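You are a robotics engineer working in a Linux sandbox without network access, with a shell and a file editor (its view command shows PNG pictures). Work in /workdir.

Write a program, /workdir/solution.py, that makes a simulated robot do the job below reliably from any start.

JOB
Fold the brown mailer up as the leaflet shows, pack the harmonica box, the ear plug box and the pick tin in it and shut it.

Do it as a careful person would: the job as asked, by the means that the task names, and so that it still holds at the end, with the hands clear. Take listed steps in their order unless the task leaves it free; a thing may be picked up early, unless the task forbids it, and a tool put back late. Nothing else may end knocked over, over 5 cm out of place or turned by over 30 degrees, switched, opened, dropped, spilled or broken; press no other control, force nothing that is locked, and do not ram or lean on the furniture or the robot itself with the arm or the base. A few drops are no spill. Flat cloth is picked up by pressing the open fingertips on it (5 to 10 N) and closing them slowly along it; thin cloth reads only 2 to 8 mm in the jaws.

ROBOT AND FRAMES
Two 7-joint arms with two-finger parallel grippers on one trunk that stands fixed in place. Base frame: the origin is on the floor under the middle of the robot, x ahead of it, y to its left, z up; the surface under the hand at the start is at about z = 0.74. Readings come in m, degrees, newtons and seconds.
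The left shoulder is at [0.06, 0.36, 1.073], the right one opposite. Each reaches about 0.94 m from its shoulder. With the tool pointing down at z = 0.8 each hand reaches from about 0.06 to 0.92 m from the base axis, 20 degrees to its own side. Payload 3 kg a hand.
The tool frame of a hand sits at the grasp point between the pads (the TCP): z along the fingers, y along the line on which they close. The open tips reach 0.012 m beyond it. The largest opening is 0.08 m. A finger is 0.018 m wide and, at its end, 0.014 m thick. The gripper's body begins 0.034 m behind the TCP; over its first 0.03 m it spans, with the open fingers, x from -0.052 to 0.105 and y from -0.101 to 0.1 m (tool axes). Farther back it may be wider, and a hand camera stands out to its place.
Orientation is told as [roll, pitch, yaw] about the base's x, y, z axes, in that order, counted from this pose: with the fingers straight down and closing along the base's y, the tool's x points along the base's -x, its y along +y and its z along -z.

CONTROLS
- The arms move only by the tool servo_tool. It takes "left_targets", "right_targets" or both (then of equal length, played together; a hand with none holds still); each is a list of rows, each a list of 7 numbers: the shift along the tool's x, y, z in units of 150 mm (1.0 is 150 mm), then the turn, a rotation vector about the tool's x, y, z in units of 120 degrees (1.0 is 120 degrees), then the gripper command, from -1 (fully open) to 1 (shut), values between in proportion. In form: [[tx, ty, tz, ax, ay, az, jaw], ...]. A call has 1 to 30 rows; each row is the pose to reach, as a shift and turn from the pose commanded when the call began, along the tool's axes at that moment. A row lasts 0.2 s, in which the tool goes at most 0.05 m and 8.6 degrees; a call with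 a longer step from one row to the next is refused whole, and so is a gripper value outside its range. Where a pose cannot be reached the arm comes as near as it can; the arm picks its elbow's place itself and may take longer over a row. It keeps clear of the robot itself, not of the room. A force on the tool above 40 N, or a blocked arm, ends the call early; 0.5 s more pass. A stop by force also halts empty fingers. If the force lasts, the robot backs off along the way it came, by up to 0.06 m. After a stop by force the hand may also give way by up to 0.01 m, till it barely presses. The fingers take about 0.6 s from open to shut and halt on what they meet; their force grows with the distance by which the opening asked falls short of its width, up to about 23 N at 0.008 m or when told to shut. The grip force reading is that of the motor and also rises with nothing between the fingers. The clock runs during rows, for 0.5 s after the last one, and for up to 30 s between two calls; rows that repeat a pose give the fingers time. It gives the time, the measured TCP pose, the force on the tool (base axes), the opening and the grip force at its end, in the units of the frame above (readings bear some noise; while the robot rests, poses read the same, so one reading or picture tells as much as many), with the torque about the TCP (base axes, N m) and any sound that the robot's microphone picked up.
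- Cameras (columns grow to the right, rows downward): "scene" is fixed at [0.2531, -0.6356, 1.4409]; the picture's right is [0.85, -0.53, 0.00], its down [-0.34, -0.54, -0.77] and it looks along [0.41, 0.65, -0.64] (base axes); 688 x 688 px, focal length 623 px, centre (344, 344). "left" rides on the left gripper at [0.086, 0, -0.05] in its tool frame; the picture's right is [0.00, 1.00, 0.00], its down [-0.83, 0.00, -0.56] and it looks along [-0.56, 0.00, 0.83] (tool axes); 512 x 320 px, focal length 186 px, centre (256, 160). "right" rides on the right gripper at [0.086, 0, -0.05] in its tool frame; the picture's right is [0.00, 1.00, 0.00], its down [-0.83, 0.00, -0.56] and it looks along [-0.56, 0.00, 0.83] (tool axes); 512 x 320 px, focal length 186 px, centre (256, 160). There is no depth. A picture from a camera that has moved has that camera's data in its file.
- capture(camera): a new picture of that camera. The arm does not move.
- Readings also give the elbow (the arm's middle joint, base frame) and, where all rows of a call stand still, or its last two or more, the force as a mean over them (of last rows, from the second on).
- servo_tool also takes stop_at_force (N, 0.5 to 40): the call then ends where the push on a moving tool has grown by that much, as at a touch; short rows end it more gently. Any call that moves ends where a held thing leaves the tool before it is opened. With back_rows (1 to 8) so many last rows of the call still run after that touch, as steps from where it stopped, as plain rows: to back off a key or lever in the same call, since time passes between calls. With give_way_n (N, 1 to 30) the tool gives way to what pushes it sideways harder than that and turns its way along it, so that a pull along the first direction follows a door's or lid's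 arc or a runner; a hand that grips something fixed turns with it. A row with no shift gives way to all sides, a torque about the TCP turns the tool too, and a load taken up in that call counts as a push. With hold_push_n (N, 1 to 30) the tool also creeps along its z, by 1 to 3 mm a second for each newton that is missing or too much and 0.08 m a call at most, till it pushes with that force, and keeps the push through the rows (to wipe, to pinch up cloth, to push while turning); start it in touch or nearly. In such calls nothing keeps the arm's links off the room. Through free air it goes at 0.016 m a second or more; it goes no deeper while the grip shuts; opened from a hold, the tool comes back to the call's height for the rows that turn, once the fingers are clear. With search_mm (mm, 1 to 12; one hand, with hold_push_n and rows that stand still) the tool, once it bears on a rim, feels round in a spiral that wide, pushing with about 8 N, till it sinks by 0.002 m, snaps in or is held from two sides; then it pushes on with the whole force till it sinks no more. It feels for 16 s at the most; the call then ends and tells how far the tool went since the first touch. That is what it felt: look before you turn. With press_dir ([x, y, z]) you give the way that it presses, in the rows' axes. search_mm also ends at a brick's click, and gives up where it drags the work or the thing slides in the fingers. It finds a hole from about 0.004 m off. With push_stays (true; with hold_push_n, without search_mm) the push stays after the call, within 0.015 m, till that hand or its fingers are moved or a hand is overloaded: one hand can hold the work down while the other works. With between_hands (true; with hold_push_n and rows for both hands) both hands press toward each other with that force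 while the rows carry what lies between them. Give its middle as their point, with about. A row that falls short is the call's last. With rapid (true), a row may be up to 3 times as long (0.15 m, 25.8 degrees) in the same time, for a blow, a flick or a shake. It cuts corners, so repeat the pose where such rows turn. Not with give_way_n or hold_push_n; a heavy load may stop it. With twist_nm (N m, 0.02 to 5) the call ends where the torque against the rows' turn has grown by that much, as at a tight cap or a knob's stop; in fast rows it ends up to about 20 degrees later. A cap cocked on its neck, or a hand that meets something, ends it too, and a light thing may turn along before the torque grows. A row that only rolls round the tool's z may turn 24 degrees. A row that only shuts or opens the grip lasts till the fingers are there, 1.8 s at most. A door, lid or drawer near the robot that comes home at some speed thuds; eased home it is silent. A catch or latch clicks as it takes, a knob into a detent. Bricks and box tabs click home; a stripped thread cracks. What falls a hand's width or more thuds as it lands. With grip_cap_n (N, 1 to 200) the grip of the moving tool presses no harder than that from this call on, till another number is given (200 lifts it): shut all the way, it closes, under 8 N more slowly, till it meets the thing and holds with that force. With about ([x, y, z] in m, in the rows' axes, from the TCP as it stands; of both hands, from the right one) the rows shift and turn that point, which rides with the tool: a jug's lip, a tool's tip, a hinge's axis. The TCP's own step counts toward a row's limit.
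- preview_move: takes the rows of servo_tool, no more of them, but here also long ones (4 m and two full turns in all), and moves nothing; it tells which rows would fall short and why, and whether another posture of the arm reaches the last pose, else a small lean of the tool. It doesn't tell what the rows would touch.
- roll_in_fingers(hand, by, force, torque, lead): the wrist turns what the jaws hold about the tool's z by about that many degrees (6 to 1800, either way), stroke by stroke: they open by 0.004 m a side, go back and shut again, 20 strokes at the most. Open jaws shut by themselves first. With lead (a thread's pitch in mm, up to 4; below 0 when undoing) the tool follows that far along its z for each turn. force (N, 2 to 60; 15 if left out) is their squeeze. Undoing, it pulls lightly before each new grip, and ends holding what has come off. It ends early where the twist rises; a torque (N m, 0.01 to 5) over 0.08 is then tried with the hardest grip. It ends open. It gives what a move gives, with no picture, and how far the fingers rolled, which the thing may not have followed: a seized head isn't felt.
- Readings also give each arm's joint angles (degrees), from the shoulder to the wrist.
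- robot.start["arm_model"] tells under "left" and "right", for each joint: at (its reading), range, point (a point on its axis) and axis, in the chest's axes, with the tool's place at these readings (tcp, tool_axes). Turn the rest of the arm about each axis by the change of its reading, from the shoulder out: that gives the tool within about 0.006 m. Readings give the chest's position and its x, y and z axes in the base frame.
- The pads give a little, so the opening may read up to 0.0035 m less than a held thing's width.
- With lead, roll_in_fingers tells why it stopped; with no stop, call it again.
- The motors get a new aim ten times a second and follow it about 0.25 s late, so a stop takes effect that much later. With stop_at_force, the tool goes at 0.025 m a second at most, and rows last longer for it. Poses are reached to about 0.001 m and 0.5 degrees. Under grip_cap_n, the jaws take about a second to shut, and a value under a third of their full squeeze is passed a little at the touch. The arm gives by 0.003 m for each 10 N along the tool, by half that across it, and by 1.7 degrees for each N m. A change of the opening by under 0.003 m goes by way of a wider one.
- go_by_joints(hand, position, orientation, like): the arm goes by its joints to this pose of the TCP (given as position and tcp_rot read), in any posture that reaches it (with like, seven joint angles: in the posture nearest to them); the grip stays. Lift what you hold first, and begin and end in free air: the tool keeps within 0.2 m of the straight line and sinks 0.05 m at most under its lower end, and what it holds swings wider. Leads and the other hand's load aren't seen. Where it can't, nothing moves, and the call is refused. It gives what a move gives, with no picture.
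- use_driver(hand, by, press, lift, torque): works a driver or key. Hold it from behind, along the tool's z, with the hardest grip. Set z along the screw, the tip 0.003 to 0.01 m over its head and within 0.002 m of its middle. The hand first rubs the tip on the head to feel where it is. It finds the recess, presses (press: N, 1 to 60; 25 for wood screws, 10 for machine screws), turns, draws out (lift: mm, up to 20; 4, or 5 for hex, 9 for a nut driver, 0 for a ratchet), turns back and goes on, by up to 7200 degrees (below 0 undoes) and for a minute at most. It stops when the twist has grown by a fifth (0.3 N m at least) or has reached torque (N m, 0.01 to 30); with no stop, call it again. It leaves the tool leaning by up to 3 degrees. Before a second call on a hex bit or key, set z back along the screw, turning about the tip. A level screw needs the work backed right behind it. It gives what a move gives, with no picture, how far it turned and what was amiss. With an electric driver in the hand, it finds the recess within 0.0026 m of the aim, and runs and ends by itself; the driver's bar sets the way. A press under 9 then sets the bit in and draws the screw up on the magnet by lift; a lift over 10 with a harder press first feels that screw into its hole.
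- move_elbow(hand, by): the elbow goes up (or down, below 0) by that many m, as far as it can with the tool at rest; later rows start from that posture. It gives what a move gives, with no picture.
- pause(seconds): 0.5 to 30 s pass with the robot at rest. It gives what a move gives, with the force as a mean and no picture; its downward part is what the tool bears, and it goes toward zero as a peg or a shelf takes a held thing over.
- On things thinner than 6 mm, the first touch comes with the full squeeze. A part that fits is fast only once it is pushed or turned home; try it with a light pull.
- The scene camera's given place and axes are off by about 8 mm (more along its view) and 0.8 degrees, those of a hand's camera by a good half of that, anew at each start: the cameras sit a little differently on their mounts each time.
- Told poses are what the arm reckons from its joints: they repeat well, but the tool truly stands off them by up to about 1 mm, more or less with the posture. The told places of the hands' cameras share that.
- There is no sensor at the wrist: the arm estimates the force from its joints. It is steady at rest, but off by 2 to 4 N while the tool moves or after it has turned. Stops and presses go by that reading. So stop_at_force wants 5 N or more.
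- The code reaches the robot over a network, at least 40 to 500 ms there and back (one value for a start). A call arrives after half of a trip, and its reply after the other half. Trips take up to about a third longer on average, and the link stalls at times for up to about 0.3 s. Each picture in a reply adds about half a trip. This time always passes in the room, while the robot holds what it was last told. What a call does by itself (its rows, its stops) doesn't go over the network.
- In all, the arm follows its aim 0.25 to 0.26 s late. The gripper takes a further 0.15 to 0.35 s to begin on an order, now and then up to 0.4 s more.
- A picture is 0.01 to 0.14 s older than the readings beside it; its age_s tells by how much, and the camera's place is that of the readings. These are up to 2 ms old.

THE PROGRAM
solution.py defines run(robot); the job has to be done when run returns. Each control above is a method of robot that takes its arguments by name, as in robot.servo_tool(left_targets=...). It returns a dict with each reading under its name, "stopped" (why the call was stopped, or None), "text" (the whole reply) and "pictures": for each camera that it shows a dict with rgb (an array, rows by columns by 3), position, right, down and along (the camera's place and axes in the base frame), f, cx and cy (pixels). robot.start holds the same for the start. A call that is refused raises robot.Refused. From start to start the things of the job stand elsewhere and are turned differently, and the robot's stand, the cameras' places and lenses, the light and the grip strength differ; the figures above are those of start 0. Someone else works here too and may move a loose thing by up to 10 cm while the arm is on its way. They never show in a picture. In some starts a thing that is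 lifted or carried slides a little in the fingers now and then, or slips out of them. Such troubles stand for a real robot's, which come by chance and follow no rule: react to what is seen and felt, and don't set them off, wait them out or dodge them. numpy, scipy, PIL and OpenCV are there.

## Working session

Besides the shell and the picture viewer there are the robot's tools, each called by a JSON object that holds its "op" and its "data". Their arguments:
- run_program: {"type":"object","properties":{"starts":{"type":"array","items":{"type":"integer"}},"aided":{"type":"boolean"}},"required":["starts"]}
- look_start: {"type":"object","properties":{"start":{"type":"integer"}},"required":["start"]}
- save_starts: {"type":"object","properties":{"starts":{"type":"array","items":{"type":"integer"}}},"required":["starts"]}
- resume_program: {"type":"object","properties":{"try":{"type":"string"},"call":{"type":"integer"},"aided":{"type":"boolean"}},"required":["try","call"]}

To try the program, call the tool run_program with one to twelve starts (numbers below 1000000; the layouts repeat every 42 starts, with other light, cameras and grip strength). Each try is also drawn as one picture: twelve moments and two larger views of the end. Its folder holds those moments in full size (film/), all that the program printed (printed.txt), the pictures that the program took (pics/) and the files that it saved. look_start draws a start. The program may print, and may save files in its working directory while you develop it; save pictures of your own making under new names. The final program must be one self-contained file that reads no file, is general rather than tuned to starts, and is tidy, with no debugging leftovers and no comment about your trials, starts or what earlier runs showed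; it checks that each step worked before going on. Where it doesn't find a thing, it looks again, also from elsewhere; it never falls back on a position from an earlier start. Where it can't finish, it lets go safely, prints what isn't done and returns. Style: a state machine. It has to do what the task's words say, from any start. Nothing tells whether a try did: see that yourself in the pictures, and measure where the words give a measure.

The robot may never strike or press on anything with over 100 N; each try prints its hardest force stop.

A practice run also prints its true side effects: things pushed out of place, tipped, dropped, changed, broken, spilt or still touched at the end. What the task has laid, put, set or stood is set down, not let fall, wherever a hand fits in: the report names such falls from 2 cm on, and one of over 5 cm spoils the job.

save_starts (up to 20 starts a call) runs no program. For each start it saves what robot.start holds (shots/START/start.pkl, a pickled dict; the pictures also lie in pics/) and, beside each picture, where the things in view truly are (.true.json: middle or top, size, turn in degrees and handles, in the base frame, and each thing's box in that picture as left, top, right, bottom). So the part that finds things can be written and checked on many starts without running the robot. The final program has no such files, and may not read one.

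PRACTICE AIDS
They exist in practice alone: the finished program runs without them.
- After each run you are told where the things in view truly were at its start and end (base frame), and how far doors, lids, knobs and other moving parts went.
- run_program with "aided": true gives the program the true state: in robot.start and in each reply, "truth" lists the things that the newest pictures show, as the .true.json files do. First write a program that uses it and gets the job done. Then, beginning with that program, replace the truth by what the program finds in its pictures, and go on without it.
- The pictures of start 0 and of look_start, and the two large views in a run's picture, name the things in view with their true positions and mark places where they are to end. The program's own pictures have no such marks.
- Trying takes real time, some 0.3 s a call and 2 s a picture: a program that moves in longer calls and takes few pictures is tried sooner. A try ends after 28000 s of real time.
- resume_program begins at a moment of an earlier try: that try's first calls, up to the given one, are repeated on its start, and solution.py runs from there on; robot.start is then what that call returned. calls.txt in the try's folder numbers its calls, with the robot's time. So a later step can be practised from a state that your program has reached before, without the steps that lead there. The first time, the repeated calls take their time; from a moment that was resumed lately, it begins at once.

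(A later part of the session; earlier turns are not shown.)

```bash
cd /workdir && ls -la . src dev && wc -l src/*.py && cat src/a_head.py src/b_blank.py
```

```text
.:
total 76
drwxr-xr-x 10 agent agent  4096 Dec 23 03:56 .
drwxr-xr-x 22 root  root   4096 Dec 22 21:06 ..
drwxr-xr-x  2 agent agent  4096 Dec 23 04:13 dev
drwxr-xr-x  2 agent agent  4096 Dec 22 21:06 pics
drwxr-xr-x 58 agent agent  4096 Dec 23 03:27 runs
drwxr-xr-x 42 agent agent  4096 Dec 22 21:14 shots
-rw-r--r--  1 agent agent 25697 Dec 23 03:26 solution.py
drwxr-xr-x  2 agent agent  4096 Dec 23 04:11 src
drwxr-xr-x  3 agent agent  4096 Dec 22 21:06 start0
drwxr-xr-x 42 agent agent  4096 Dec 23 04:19 tmp
drwxr-xr-x  2 agent agent  4096 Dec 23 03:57 v

dev:
total 264
drwxr-xr-x  2 agent agent  4096 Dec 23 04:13 .
drwxr-xr-x 10 agent agent  4096 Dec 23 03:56 ..
-rw-r--r--  1 agent agent  8022 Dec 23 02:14 base.py
-rw-r--r--  1 agent agent  5004 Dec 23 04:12 dbg.py
-rw-r--r--  1 agent agent  1302 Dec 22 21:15 e1.py
-rw-r--r--  1 agent agent  2842 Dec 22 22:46 e10.py
-rw-r--r--  1 agent agent  1348 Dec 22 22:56 e11.py
-rw-r--r--  1 agent agent  1890 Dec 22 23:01 e12.py
-rw-r--r--  1 agent agent   774 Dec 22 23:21 e13.py
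-rw-r--r--  1 agent agent  1970 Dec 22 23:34 e14.py
-rw-r--r--  1 agent agent   519 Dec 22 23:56 e15.py
-rw-r--r--  1 agent agent   725 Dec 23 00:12 e16.py
-rw-r--r--  1 agent agent   521 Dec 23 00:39 e17.py
-rw-r--r--  1 agent agent  1371 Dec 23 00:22 e18.py
-rw-r--r--  1 agent agent  1141 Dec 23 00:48 e19.py
-rw-r--r--  1 agent agent  1626 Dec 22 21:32 e2.py
-rw-r--r--  1 agent agent   350 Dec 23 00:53 e20.py
-rw-r--r--  1 agent agent   612 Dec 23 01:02 e21.py
-rw-r--r--  1 agent agent   784 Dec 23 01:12 e22.py
-rw-r--r--  1 agent agent  1336 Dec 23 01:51 e23.py
-rw-r--r--  1 agent agent   888 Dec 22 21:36 e3.py
-rw-r--r--  1 agent agent  5165 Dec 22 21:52 e4.py
-rw-r--r--  1 agent agent  2084 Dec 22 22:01 e5.py
-rw-r--r--  1 agent agent   493 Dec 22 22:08 e6.py
-rw-r--r--  1 agent agent  3194 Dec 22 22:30 e7.py
-rw-r--r--  1 agent agent   969 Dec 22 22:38 e8.py
-rw-r--r--  1 agent agent  4886 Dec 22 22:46 e9.py
-rw-r--r--  1 agent agent   117 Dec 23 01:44 f.sh
-rw-r--r--  1 agent agent  1294 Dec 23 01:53 fitik.py
-rw-r--r--  1 agent agent   240 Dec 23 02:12 g.sh
-rw-r--r--  1 agent agent  5728 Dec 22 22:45 j.py
-rw-r--r--  1 agent agent  4246 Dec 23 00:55 k.py
-rwxr-xr-x  1 agent agent   236 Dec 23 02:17 last.sh
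-rw-r--r--  1 agent agent  1203 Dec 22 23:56 lay.py
-rw-r--r--  1 agent agent   269 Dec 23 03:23 lg.sh
-rw-r--r--  1 agent agent   962 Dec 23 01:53 ls.py
-rw-r--r--  1 agent agent 17554 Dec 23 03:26 m.py
-rw-r--r--  1 agent agent 17554 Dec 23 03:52 m055.py
-rw-r--r--  1 agent agent   202 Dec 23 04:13 many.sh
-rw-r--r--  1 agent agent    80 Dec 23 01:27 mk.sh
-rw-r--r--  1 agent agent   516 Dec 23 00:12 pics.py
-rw-r--r--  1 agent agent 20273 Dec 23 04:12 sim.py
-rw-r--r--  1 agent agent   992 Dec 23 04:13 sumlog.py
-rw-r--r--  1 agent agent  1419 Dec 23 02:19 sweep.py
-rw-r--r--  1 agent agent  1830 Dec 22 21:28 tools.py
-rw-r--r--  1 agent agent  4886 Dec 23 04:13 vsim.py
-rw-r--r--  1 agent agent  3405 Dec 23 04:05 vt.py

src:
total 100
drwxr-xr-x  2 agent agent  4096 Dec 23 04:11 .
drwxr-xr-x 10 agent agent  4096 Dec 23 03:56 ..
-rw-r--r--  1 agent agent  2355 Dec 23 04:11 a_head.py
-rw-r--r--  1 agent agent  6211 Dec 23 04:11 b_blank.py
-rw-r--r--  1 agent agent  7292 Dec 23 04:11 c_vision.py
-rw-r--r--  1 agent agent  4547 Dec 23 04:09 d_search.py
-rw-r--r--  1 agent agent  9543 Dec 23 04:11 e_arms.py
-rw-r--r--  1 agent agent  5066 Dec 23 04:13 f_eyes.py
-rw-r--r--  1 agent agent  4157 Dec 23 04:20 g_plan.py
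-rw-r--r--  1 agent agent 23094 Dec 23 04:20 h_job.py
-rw-r--r--  1 agent agent  9983 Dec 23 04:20 i_pack.py
   86 src/a_head.py
  124 src/b_blank.py
  136 src/c_vision.py
   86 src/d_search.py
  204 src/e_arms.py
  105 src/f_eyes.py
   81 src/g_plan.py
  450 src/h_job.py
  191 src/i_pack.py
 1463 total
"""Fold the brown mailer, pack the three things in it and shut it.

Lengths are in mm and angles in degrees.  The mailer's own frame lies on the table under the
middle of its floor: X points to the lid, Y to the left.  A side is +1 (left) or -1 (right).
"""
import re
from collections import Counter, namedtuple
from contextlib import suppress
from functools import partial
from itertools import cycle

import cv2
import numpy as np
from scipy.optimize import least_squares
from scipy.spatial.transform import Rotation

TABLE = 740.0
HANDS = ('left', 'right')
LEFT, RIGHT = 1, -1
DOWN = np.diag([-1.0, 1.0, -1.0])       # tool axes with the fingers straight down
TIP = np.array([0.0, 0.0, 12.0])        # middle of the fingertips in the tool frame


# ---------------------------------------------------------------- geometry

def sind(a):
    return np.sin(np.radians(a))


def cosd(a):
    return np.cos(np.radians(a))


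def unit(a):
    return np.array([cosd(a), sind(a)])


def wrap(a, middle=0.0, period=360.0):
    return (a - middle + period / 2) % period - period / 2 + middle


def turn_by(vector):
    return cv2.Rodrigues(np.radians(np.asarray(vector, float)))[0]


def turn_of(matrix):
    return Rotation.from_matrix(matrix).as_rotvec(degrees=True)


def rx(a):
    return turn_by((a, 0, 0))


def ry(a):
    return turn_by((0, a, 0))


def rz(a):
    return turn_by((0, 0, a))


def span(a, b, step):
    """Values from a to b, both included, at most step apart."""
    return np.linspace(a, b, 2 + int(abs(b - a) / step))


def corners(low, high):
    return np.array([(x, y, z) for x in (low[0], high[0]) for y in (low[1], high[1])
                     for z in (low[2], high[2])], float)


def hand_on(side):
    return 'left' if side == LEFT else 'right'


def hand_boxes(gap):
    """The hand as boxes (low and high corner) in its tool frame; the first four are fingers."""
    g = gap / 2
    return np.array([
        [(-9, g, -7), (9, g + 14, 12)], [(-9, -g - 14, -7), (9, -g, 12)],
        [(-11, g + 5, -36), (11, g + 26, -7)], [(-11, -g - 26, -36), (11, -g - 5, -7)],
        [(-24, -103, -108), (24, 103, -34)],        # body
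        [(-52, -16, -86), (-24, 16, -45)],          # block behind the body
        [(67, -14, -69), (105, 14, -31)],           # camera
        [(-44, -44, -290), (44, 44, -108)]], float)  # last link


# ---------------------------------------------------------------- the mailer

Panel = namedtuple('Panel', 'parent crease outline')


def both_halves(half):
    return half + [(x, -y) for x, y in half[::-1]]


def blank_panels():
    """The flat blank.  A panel folds up by a right-handed turn about its crease."""
    panels = {
        'floor': Panel(None, None, both_halves([(-49, 88.2), (49, 88.2)])),
        'front': Panel('floor', [(-49, -84.8), (-49, 84.8)], both_halves(
            [(-111.3, 3), (-116, 9.3), (-122.1, 11), (-122.1, 84.8), (-49, 84.8)])),
        'back': Panel('floor', [(49, 84.8), (49, -84.8)],
                      both_halves([(49, 84.8), (122.1, 84.8)])),
        'lid': Panel('back', [(122.1, 77.2), (122.1, -77.2)],
                     both_halves([(122.1, 77.2), (216.6, 77.2)])),
        'flap': Panel('lid', [(216.6, 72), (216.6, -72)],
                      both_halves([(216.6, 72), (257, 72), (267, 70), (275, 65), (280, 57),
                                   (282, 47)]))}
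    ear = [(52.5, 84.8), (52.5, 125), (56, 129), (104, 129), (118.4, 104), (119.5, 84.8)]
    left_side = {
        'front ear': ('front', 84.8, -119.5, -52.5, [(-x, y) for x, y in ear[::-1]]),
        'back ear': ('back', 84.8, 52.5, 119.5, ear),
        'wing': ('lid', 77.2, 126, 209, [(125.5, 77.2), (132, 100), (145.5, 121), (164.5, 140.3),
                                         (186.3, 140.3), (208.3, 77.2)]),
        'outer': ('floor', 88.2, -49, 49,
                  [(-50.5, 88.2), (-50.5, 161.3), (50.5, 161.3), (50.5, 88.2)]),
        'top': ('outer', 161.3, -46, 46, [(-46, 161.3), (-46, 168.1), (46, 168.1), (46, 161.3)]),
        'inner': ('top', 168.1, -46, 46,
                  [(-46, 168.1), (-43, 238.8), (-11, 238.8), (-9, 242), (9, 242), (11, 238.8),
                   (43, 238.8), (46, 168.1)])}
    for side in (LEFT, RIGHT):
        for name, (parent, y, x0, x1, outline) in left_side.items():
            prefix = hand_on(side) + ' '
            panels[prefix + name] = Panel(parent if parent in panels else prefix + parent,
                                          [(x0, side * y), (x1, side * y)][::side],
                                          [(px, side * py) for px, py in outline][::side])
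    return panels


PANELS = blank_panels()
NAMES = list(PANELS)
SLOTS = [[(x, side * y) for x, y in ((-11, 79.2), (11, 79.2), (11, 83.6), (-11, 83.6))][::side]
         for side in (LEFT, RIGHT)]
POSE = ['x', 'y', 'yaw', 'tilt']        # tilt: the floor rocks up about its front crease


class Blank:
    """Which panel covers each spot of the flat blank, and points along its cuts and creases."""
    SCALE, BORDER = 4, 300

    def __init__(self):
        self.map = np.full((2 * self.SCALE * self.BORDER,) * 2, 255, np.uint8)
        loops = [(i, panel.outline) for i, panel in enumerate(PANELS.values())]
        for label, loop in loops + [(255, slot) for slot in SLOTS]:
            cells = np.round((np.array(loop)[:, ::-1] + self.BORDER) * self.SCALE)
            cv2.fillPoly(self.map, [cells.astype(np.int32)], label)
        rows = []
        for i, loop in loops + [(0, slot) for slot in SLOTS]:
            for a, b in zip(loop, loop[1:] + loop[:1]):
                for p, along in self.points_on(a, b):
                    if self.panel_at(p + 0.8 * np.array([-along[1], along[0]])) == 255:
                        rows += [(i, 0, *p, z, *along, 0) for z in (-1.5, 1.5)]
        for i, panel in list(enumerate(PANELS.values()))[1:]:
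            for p, along in self.points_on(*panel.crease):
                rows += [(i, 1, *p, z, *along, 0) for z in (-1.5, 1.5)]
        rows = np.array(rows)
        self.panel, self.on_crease = rows[:, 0].astype(int), rows[:, 1] > 0
        self.points, self.along = rows[:, 2:5], rows[:, 5:]
        self.across = np.cross([0, 0, 1], self.along)

    @staticmethod
    def points_on(a, b, step=5.0):
        a, b = np.array(a, float), np.array(b, float)
        length = np.linalg.norm(b - a)
        count = int(round(length / step))
        return [(a + (b - a) * (k + 0.5) / count, (b - a) / length) for k in range(count)]

    def panel_at(self, p):
        cell = np.clip(np.round((p + self.BORDER) * self.SCALE), 0, len(self.map) - 1).astype(int)
        return self.map[cell[..., 0], cell[..., 1]]

    @staticmethod
    def frames(state):
        """Turn and shift of each panel, from the flat blank to the base frame."""
        turns = [rz(state['yaw']) @ ry(-state['tilt'])]
        shifts = [(state['x'], state['y'], TABLE + 1.5) + 49 * (turns[0] - rz(state['yaw']))[:, 0]]
        for name in NAMES[1:]:
            parent = NAMES.index(PANELS[name].parent)
            a, b = (np.array([*end, 0.0]) for end in PANELS[name].crease)
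            turns.append(turns[parent] @ turn_by(np.sign(b - a) * state[name]))
            shifts.append(shifts[parent] + (turns[parent] - turns[-1]) @ a)
        return np.array(turns), np.array(shifts)

    def edges(self, state):
        """The edge points and their directions in the base frame, and which of them are sharp."""
        turns, shifts = self.frames(state)
        fold = np.array([0.0] + [state[name] for name in NAMES[1:]])[self.panel]
        half = np.clip(fold, -130, 130) / 2 * self.on_crease
        depth = self.points[:, 2] / np.where(self.points[:, 2] * half > 0, cosd(half), 1)
        flat = self.points + self.across * (depth * sind(half))[:, None]
        flat[:, 2] = depth * cosd(half)
        return (np.einsum('nij,nj->ni', turns[self.panel], flat) + shifts[self.panel],
                np.einsum('nij,nj->ni', turns[self.panel], self.along),
                ~self.on_crease | (abs(fold) > 25))

    def hides(self, state, eye, points):
        """Which of the points the card hides from the eye."""
        hidden = np.zeros(len(points), bool)
        for i, (turn, shift) in enumerate(zip(*self.frames(state))):
            e, p = (eye - shift) @ turn, (points - shift) @ turn
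            behind = p[:, 2] * e[2] < 0
            p = p[behind]
            crossing = p + (e - p) * (p[:, 2] / (p[:, 2] - e[2]))[:, None]
            hidden[behind] |= self.panel_at(crossing[:, :2]) == i
        return hidden


BLANK = Blank()
```

```bash
cd /workdir && cat src/e_arms.py src/f_eyes.py
```

```text
# ---------------------------------------------------------------- moving

class Trouble(Exception):
    """The job cannot go on."""


# A waypoint: place of the TCP, tool axes and jaw gap (None keeps them), then its pace: at most
# step mm and turn degrees a row, in at least so many rows.
Way = namedtuple('Way', 'place axes gap step turn rows', defaults=(None, None, None, 40, 8, 1))
MIDDLE_YAW = {'left': -65, 'right': 80}
POSE_NOISE = np.diag([0.55 ** 2] * 3 + [np.radians(0.15) ** 2] * 3)


def lean_and_yaw(hand, axes):
    """Tool axes as two angles of lean and a yaw within the range of that hand's wrist."""
    up = -axes[:, 2]
    hinge = np.cross((0, 0, 1), up)
    size = np.linalg.norm(hinge) + 1e-12
    lean = hinge / size * np.degrees(np.arctan2(size, up[2]))
    level = turn_by(-lean) @ axes @ DOWN
    yaw = np.degrees(np.arctan2(level[1, 0], level[0, 0]))
    return np.array([lean[0], lean[1], wrap(yaw, MIDDLE_YAW[hand])])


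def axes_between(hand, start, end, count):
    path = np.linspace(lean_and_yaw(hand, start), lean_and_yaw(hand, end), count + 1)
    return [turn_by((a, b, 0)) @ rz(yaw) @ DOWN for a, b, yaw in path]


class Arms:
    """Plays waypoints on the robot and keeps track of the poses that it was told."""

    def __init__(self, robot):
        self.robot, self.reading = robot, dict(robot.start)
        self.aim, self.aim_doubt, self.clicks = {}, {}, 0
        for hand in HANDS:
            self.aim[hand] = Way(gap=min(self.width(hand), 80))
            self.adopt_measured_pose(hand)

    def pose(self, hand):
        turn = Rotation.from_euler('xyz', self.reading[hand + '_tcp_rot'], degrees=True)
        return np.array(self.reading[hand + '_position']) * 1000, turn.as_matrix() @ DOWN

    def width(self, hand):
        return self.reading[hand + '_grip_width'] * 1000

    def lag(self, hand):
        """How far the hand has given way to what it touches."""
        return self.pose(hand)[0] - self.aim[hand].place

    def call(self, control, **arguments):
        try:
            reply = getattr(self.robot, control)(**arguments)
        except self.robot.Refused as refusal:
            raise Trouble(f'the robot refused a move: {refusal}') from refusal
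        self.reading.update(reply)
        self.clicks += 'heard: click' in reply['text']
        return reply

    def wait(self, seconds):
        self.call('pause', seconds=seconds)

    def view(self, hand):
        picture = self.call('capture', camera=hand)['pictures'][hand]
        return View(hand, picture, {h: (*self.pose(h), self.width(h)) for h in HANDS})

    def set_posture(self, hand, way, joints):
        angles = Rotation.from_matrix(way.axes @ DOWN).as_euler('xyz', degrees=True)
        self.call('go_by_joints', hand=hand, position=[x / 1000 for x in way.place],
                  orientation=angles.tolist(), like=joints)
        self.adopt_measured_pose(hand)

    def adopt_measured_pose(self, hand):
        self.aim[hand] = Way(*self.pose(hand), self.aim[hand].gap)
        self.aim_doubt[hand] = 2 * POSE_NOISE

    def advance_aim(self, hand, aim, free):
        """Rows are relative, so the aim drifts; in free air the measured pose corrects it."""
        lever = np.eye(6)
        lever[:3, 3:] = np.cross(np.eye(3), self.aim[hand].place - aim.place)
        doubt = lever @ self.aim_doubt[hand] @ lever.T + 0.003 * POSE_NOISE
        self.aim[hand], self.aim_doubt[hand] = aim, doubt
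        error = np.r_[self.lag(hand), np.radians(turn_of(self.pose(hand)[1] @ aim.axes.T))]
        if free and np.linalg.norm(error[:3]) > 2.5:
            self.adopt_measured_pose(hand)
        elif free:
            gain = doubt @ np.linalg.inv(doubt + POSE_NOISE)
            fix = gain @ error
            self.aim[hand] = Way(aim.place + fix[:3], turn_by(np.degrees(fix[3:])) @ aim.axes,
                                 aim.gap)
            self.aim_doubt[hand] = doubt - gain @ doubt

    def cut_into_rows(self, paths):
        rows, here = {hand: [] for hand in paths}, dict(self.aim)
        for ways in zip(*paths.values()):
            goals, count = {}, 1
            for hand, way in zip(paths, ways):
                goal = goals[hand] = Way(*(old if new is None else new
                                           for old, new in zip(here[hand][:3], way)))
                turns = axes_between(hand, here[hand].axes, goal.axes, 4)
                angle = 4 * max(np.linalg.norm(turn_of(a.T @ b)) for a, b in zip(turns, turns[1:]))
                length = np.linalg.norm(goal.place - here[hand].place)
                count = max(count, way.rows, int(max(length / way.step, angle / way.turn) + 0.999))
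            for hand, goal in goals.items():
                poses = zip(np.linspace(here[hand].place, goal.place, count + 1),
                            axes_between(hand, here[hand].axes, goal.axes, count))
                rows[hand] += [Way(place, axes, goal.gap) for place, axes in poses][1:]
                here[hand] = rows[hand][-1]
        return rows

    def targets(self, hand, rows):
        place, axes = self.aim[hand][:2]
        return [np.r_[(row.place - place) @ axes / 150, turn_of(axes.T @ row.axes) / 120,
                      1 - row.gap / 40].tolist() for row in rows]

    def rows_after_stop(self, rows, why):
        """What is left of a stopped move, led in by a slow return to where it broke off."""
        row = re.search(r'row (\d+)', why)
        done = max(0, int(row[1]) - 2) if row else 0
        rest = {hand: rows[hand][done:] if hand in rows else [self.aim[hand]] for hand in HANDS}
        for hand in HANDS:
            self.adopt_measured_pose(hand)
        moved = [hand for hand in HANDS if hand in rows
                 or np.linalg.norm(rest[hand][0].place - self.aim[hand].place) > 1.5]
        lead = self.cut_into_rows({hand: [Way(*rest[hand][0][:3], 1.2, 1)] for hand in moved})
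        count = max(map(len, rest.values()))
        return {hand: lead[hand] + (rest[hand] + rest[hand][-1:] * count)[1:count]
                for hand in moved}

    def move(self, paths, free=False):
        """Play the hands' waypoints together.  free: they end touching nothing."""
        rows, stops = self.cut_into_rows(paths), 0
        while any(rows.values()):
            reply = self.call('servo_tool', **{hand + '_targets': self.targets(hand, part[:30])
                                               for hand, part in rows.items()})
            if any(float(x) > 0.02 for x in re.findall(r'short by ([\d.]+) m', reply['text'])):
                for hand in rows:
                    self.adopt_measured_pose(hand)
                raise Trouble('a pose is out of reach')
            if reply['stopped']:
                rows, stops = self.rows_after_stop(rows, reply['stopped']), stops + 1
                if stops > (2 if 'force' in reply['stopped'] else 5):
                    raise Trouble('a hand is blocked')
            else:
                for hand, part in rows.items():
                    self.advance_aim(hand, part[:30][-1], free and len(part) <= 30)
                rows = {hand: part[30:] for hand, part in rows.items()}

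    def go(self, hand, *ways, free=False):
        self.move({hand: ways}, free)


def camera_at(eye, axes, **more):
    return Way(np.asarray(eye) - axes @ (86, 0, -50), axes, **more)


def from_side(side, lean, camera=-1):
    """Tool axes that lean out to a side and close along X; the camera is inside (+1) or outside."""
    return rx(-side * lean) @ rz(90 * side * camera) @ DOWN


class Frame:
    """The mailer's frame; it makes waypoints out of places and axes given in it."""

    def __init__(self, x, y, yaw):
        self.pose = np.array([x, y, yaw])
        self.origin, self.turn = np.array([x, y, TABLE]), rz(yaw)

    def to_base(self, place):
        return self.origin + np.asarray(place) @ self.turn.T

    def way(self, place, axes, gap=None, point=TIP, **pace):
        """Bring that point of the tool to the place."""
        return Way(self.to_base(place - axes @ point), self.turn @ axes, gap, **pace)

    def touch(self, place, normal, axes, gap, **pace):
        """Bring the fingertips onto a face that runs through the place."""
        tips = corners((-8.7, -gap / 2 - 13.5, 0), (8.7, gap / 2 + 13.5, 0))
        return self.way(place - (tips @ axes.T @ normal).min() * np.asarray(normal), axes, gap,
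                        **pace)


class FrontGrip:
    """A hand on the top edge of the front wall, y out from the middle and leaning to that side."""

    def __init__(self, hold, frame, angle):
        self.hold, self.frame, self.angle = hold, frame, angle
        self.hand, self.y, self.lean, self.height = hold

    def way(self, angle=None, gap=None, out=0, lift=0, rock=0, upright=False, **pace):
        """The wall at that angle, the floor lifted or rocked up about its back crease."""
        angle = self.angle if angle is None else angle
        axes = ry((self.angle if upright else angle) - 90) @ from_side(np.sign(self.y), self.lean)
        x, z = (self.height + out) * unit(angle)
        place = (49, 0, 1.5) + ry(rock) @ (-98 - x, self.y, z + lift)
        return self.frame.way(place, ry(rock) @ axes, gap, **pace)

    def rolled(self, angle, pivot, **pace):
        """The floor rolled about a line on the table that runs along X at Y = pivot."""
        place, axes = self.way()[:2]
        hinge, roll = self.frame.to_base((0, pivot, 0)), turn_by(angle * self.frame.turn[:, 0])
        return Way(hinge + roll @ (place - hinge), roll @ axes, **pace)


# ---------------------------------------------------------------- keeping track

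GOOD_FIT, FAIR_FIT = 0.42, 0.32
RIGHT_REST = Way(np.array([450.0, -150.0, 1030.0]), rz(90) @ DOWN, 80)
RIGHT_POSTURE = [-48, -45, 70, 139, 45, 68, -96]        # elbow out, wrist mid-range


class Eyes:
    """What is known of the mailer's place and folds, of the table and of the three things."""

    def __init__(self, arms):
        self.arms = arms
        self.state = dict.fromkeys(POSE + NAMES[1:] + list(MOUNT_DOUBT), 0.0)
        self.views, self.things, self.table_corner = [], {}, None

    @property
    def frame(self):
        return Frame(*(self.state[key] for key in POSE[:3]))

    def look(self, **ways):
        """Move these hands and take a picture with each."""
        self.arms.move({hand: [way] for hand, way in ways.items()}, free=True)
        return [self.arms.view(hand) for hand in ways]

    def survey(self, eye):
        """Find the flat blank from high above, then calibrate both cameras on it."""
        views = self.look(left=camera_at(eye, ry(24) @ DOWN, gap=80), right=RIGHT_REST)
        slopes = yellow_slopes(views, self.state)
        doubt = {'x': 6, 'y': 6, 'yaw': 2.5, **MOUNT_DOUBT}
        fit = best_of(fit_mailer(views, {**self.state, **pose}, doubt)
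                      for pose in blank_candidates(slopes))
        if fit.quality < FAIR_FIT:
            return False
        pose = {key: fit.state[key] for key in POSE}
        middle = np.array([pose['x'], pose['y'], TABLE])
        views += self.look(left=camera_at(middle + (-20, 110, 190), ry(26) @ DOWN),
                           right=camera_at(middle + (-50, -220, 150), rz(90) @ DOWN))
        views += self.look(left=camera_at(middle + (90, 110, 200), ry(-10) @ rz(-179) @ DOWN))
        fit = fit_mailer(views, {**self.state, **pose}, doubt)
        if fit.quality < FAIR_FIT:
            return False
        self.state = fit.state
        self.table_corner = table_corner(slopes, self.state)
        self.note_things(views[:2])
        return True

    def note_things(self, views):
        for view in views:
            for name in THINGS:
                pose = find_thing(view, self.state, name)
                if pose is not None:
                    self.things[name] = pose

    def search(self, doubt, spreads):
        """The best fit around the expected pose, from starts that lie farther and farther off."""
        chance, fits = np.random.default_rng(0), []
        for spread in spreads:
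            start = self.frame.pose + chance.uniform(-1, 1, 3) * (spread, spread, spread / 6)
            fits.append(fit_mailer(self.views, {**self.state, **dict(zip(POSE, start))}, doubt))
            if len(fits) > 1 and best_of(fits).quality > GOOD_FIT:
                break
        return best_of(fits)

    def locate(self, expected=None, spare=()):
        """Find the mailer, with these folds about as expected.  Spare hands may rise to see it."""
        expected = expected or {}
        self.state.update(expected)
        doubt = {name: 3 for name in ('front', 'back', 'lid', 'flap') if self.state[name]}
        doubt.update(dict.fromkeys(expected, 6), x=4, y=4, yaw=1.5)
        self.views = [self.arms.view(hand) for hand in HANDS]
        fit = self.search(doubt, np.linspace(0, 24, 7))
        if fit.quality < FAIR_FIT:
            for hand in spare:
                back = self.arms.aim[hand]
                self.views += self.look(**{hand: Way(back.place + (0, 0, 70))})
                self.arms.go(hand, back._replace(step=20), free=True)
            fit = self.search(doubt, np.linspace(0, 1, 120) ** 0.5 * 110)
        if fit.quality < FAIR_FIT:
            raise Trouble('the mailer is not to be seen')
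        self.state.update({key: fit.state[key] for key in POSE[:3] + list(expected)})
        return fit

    def measure(self, panel, expected, least, spare=()):
        """The angle of a fold that should be as expected, but may have sprung back to least."""
        fit = self.locate({panel: expected}, spare)
        starts = [fit.state[panel], *span(least, expected, 20)]
        fit = best_of(fit_mailer(self.views, {**self.state, panel: start}, {panel: 7})
                      for start in starts)
        self.state[panel] = fit.state[panel]
        return self.state[panel]

    def find(self, name):
        """Look for a thing on the table: first where it was last seen, then all over."""
        spots = [self.things[name][:2]] if name in self.things else []
        spots += [self.table_corner + offset for offset in ((150, -480), (120, -300), (120, -650))]
        for spot, height in zip(spots, [230] * (name in self.things) + [330] * 3):
            eye = (min(spot[0], self.table_corner[0] + 280), spot[1] - 90, TABLE + height)
            view, = self.look(right=camera_at(eye, rz(90) @ DOWN, gap=80))
            self.things.pop(name, None)
            self.note_things([view])
            if name in self.things:
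                return self.things[name]
        raise Trouble(f'the {name} is not to be seen')
```

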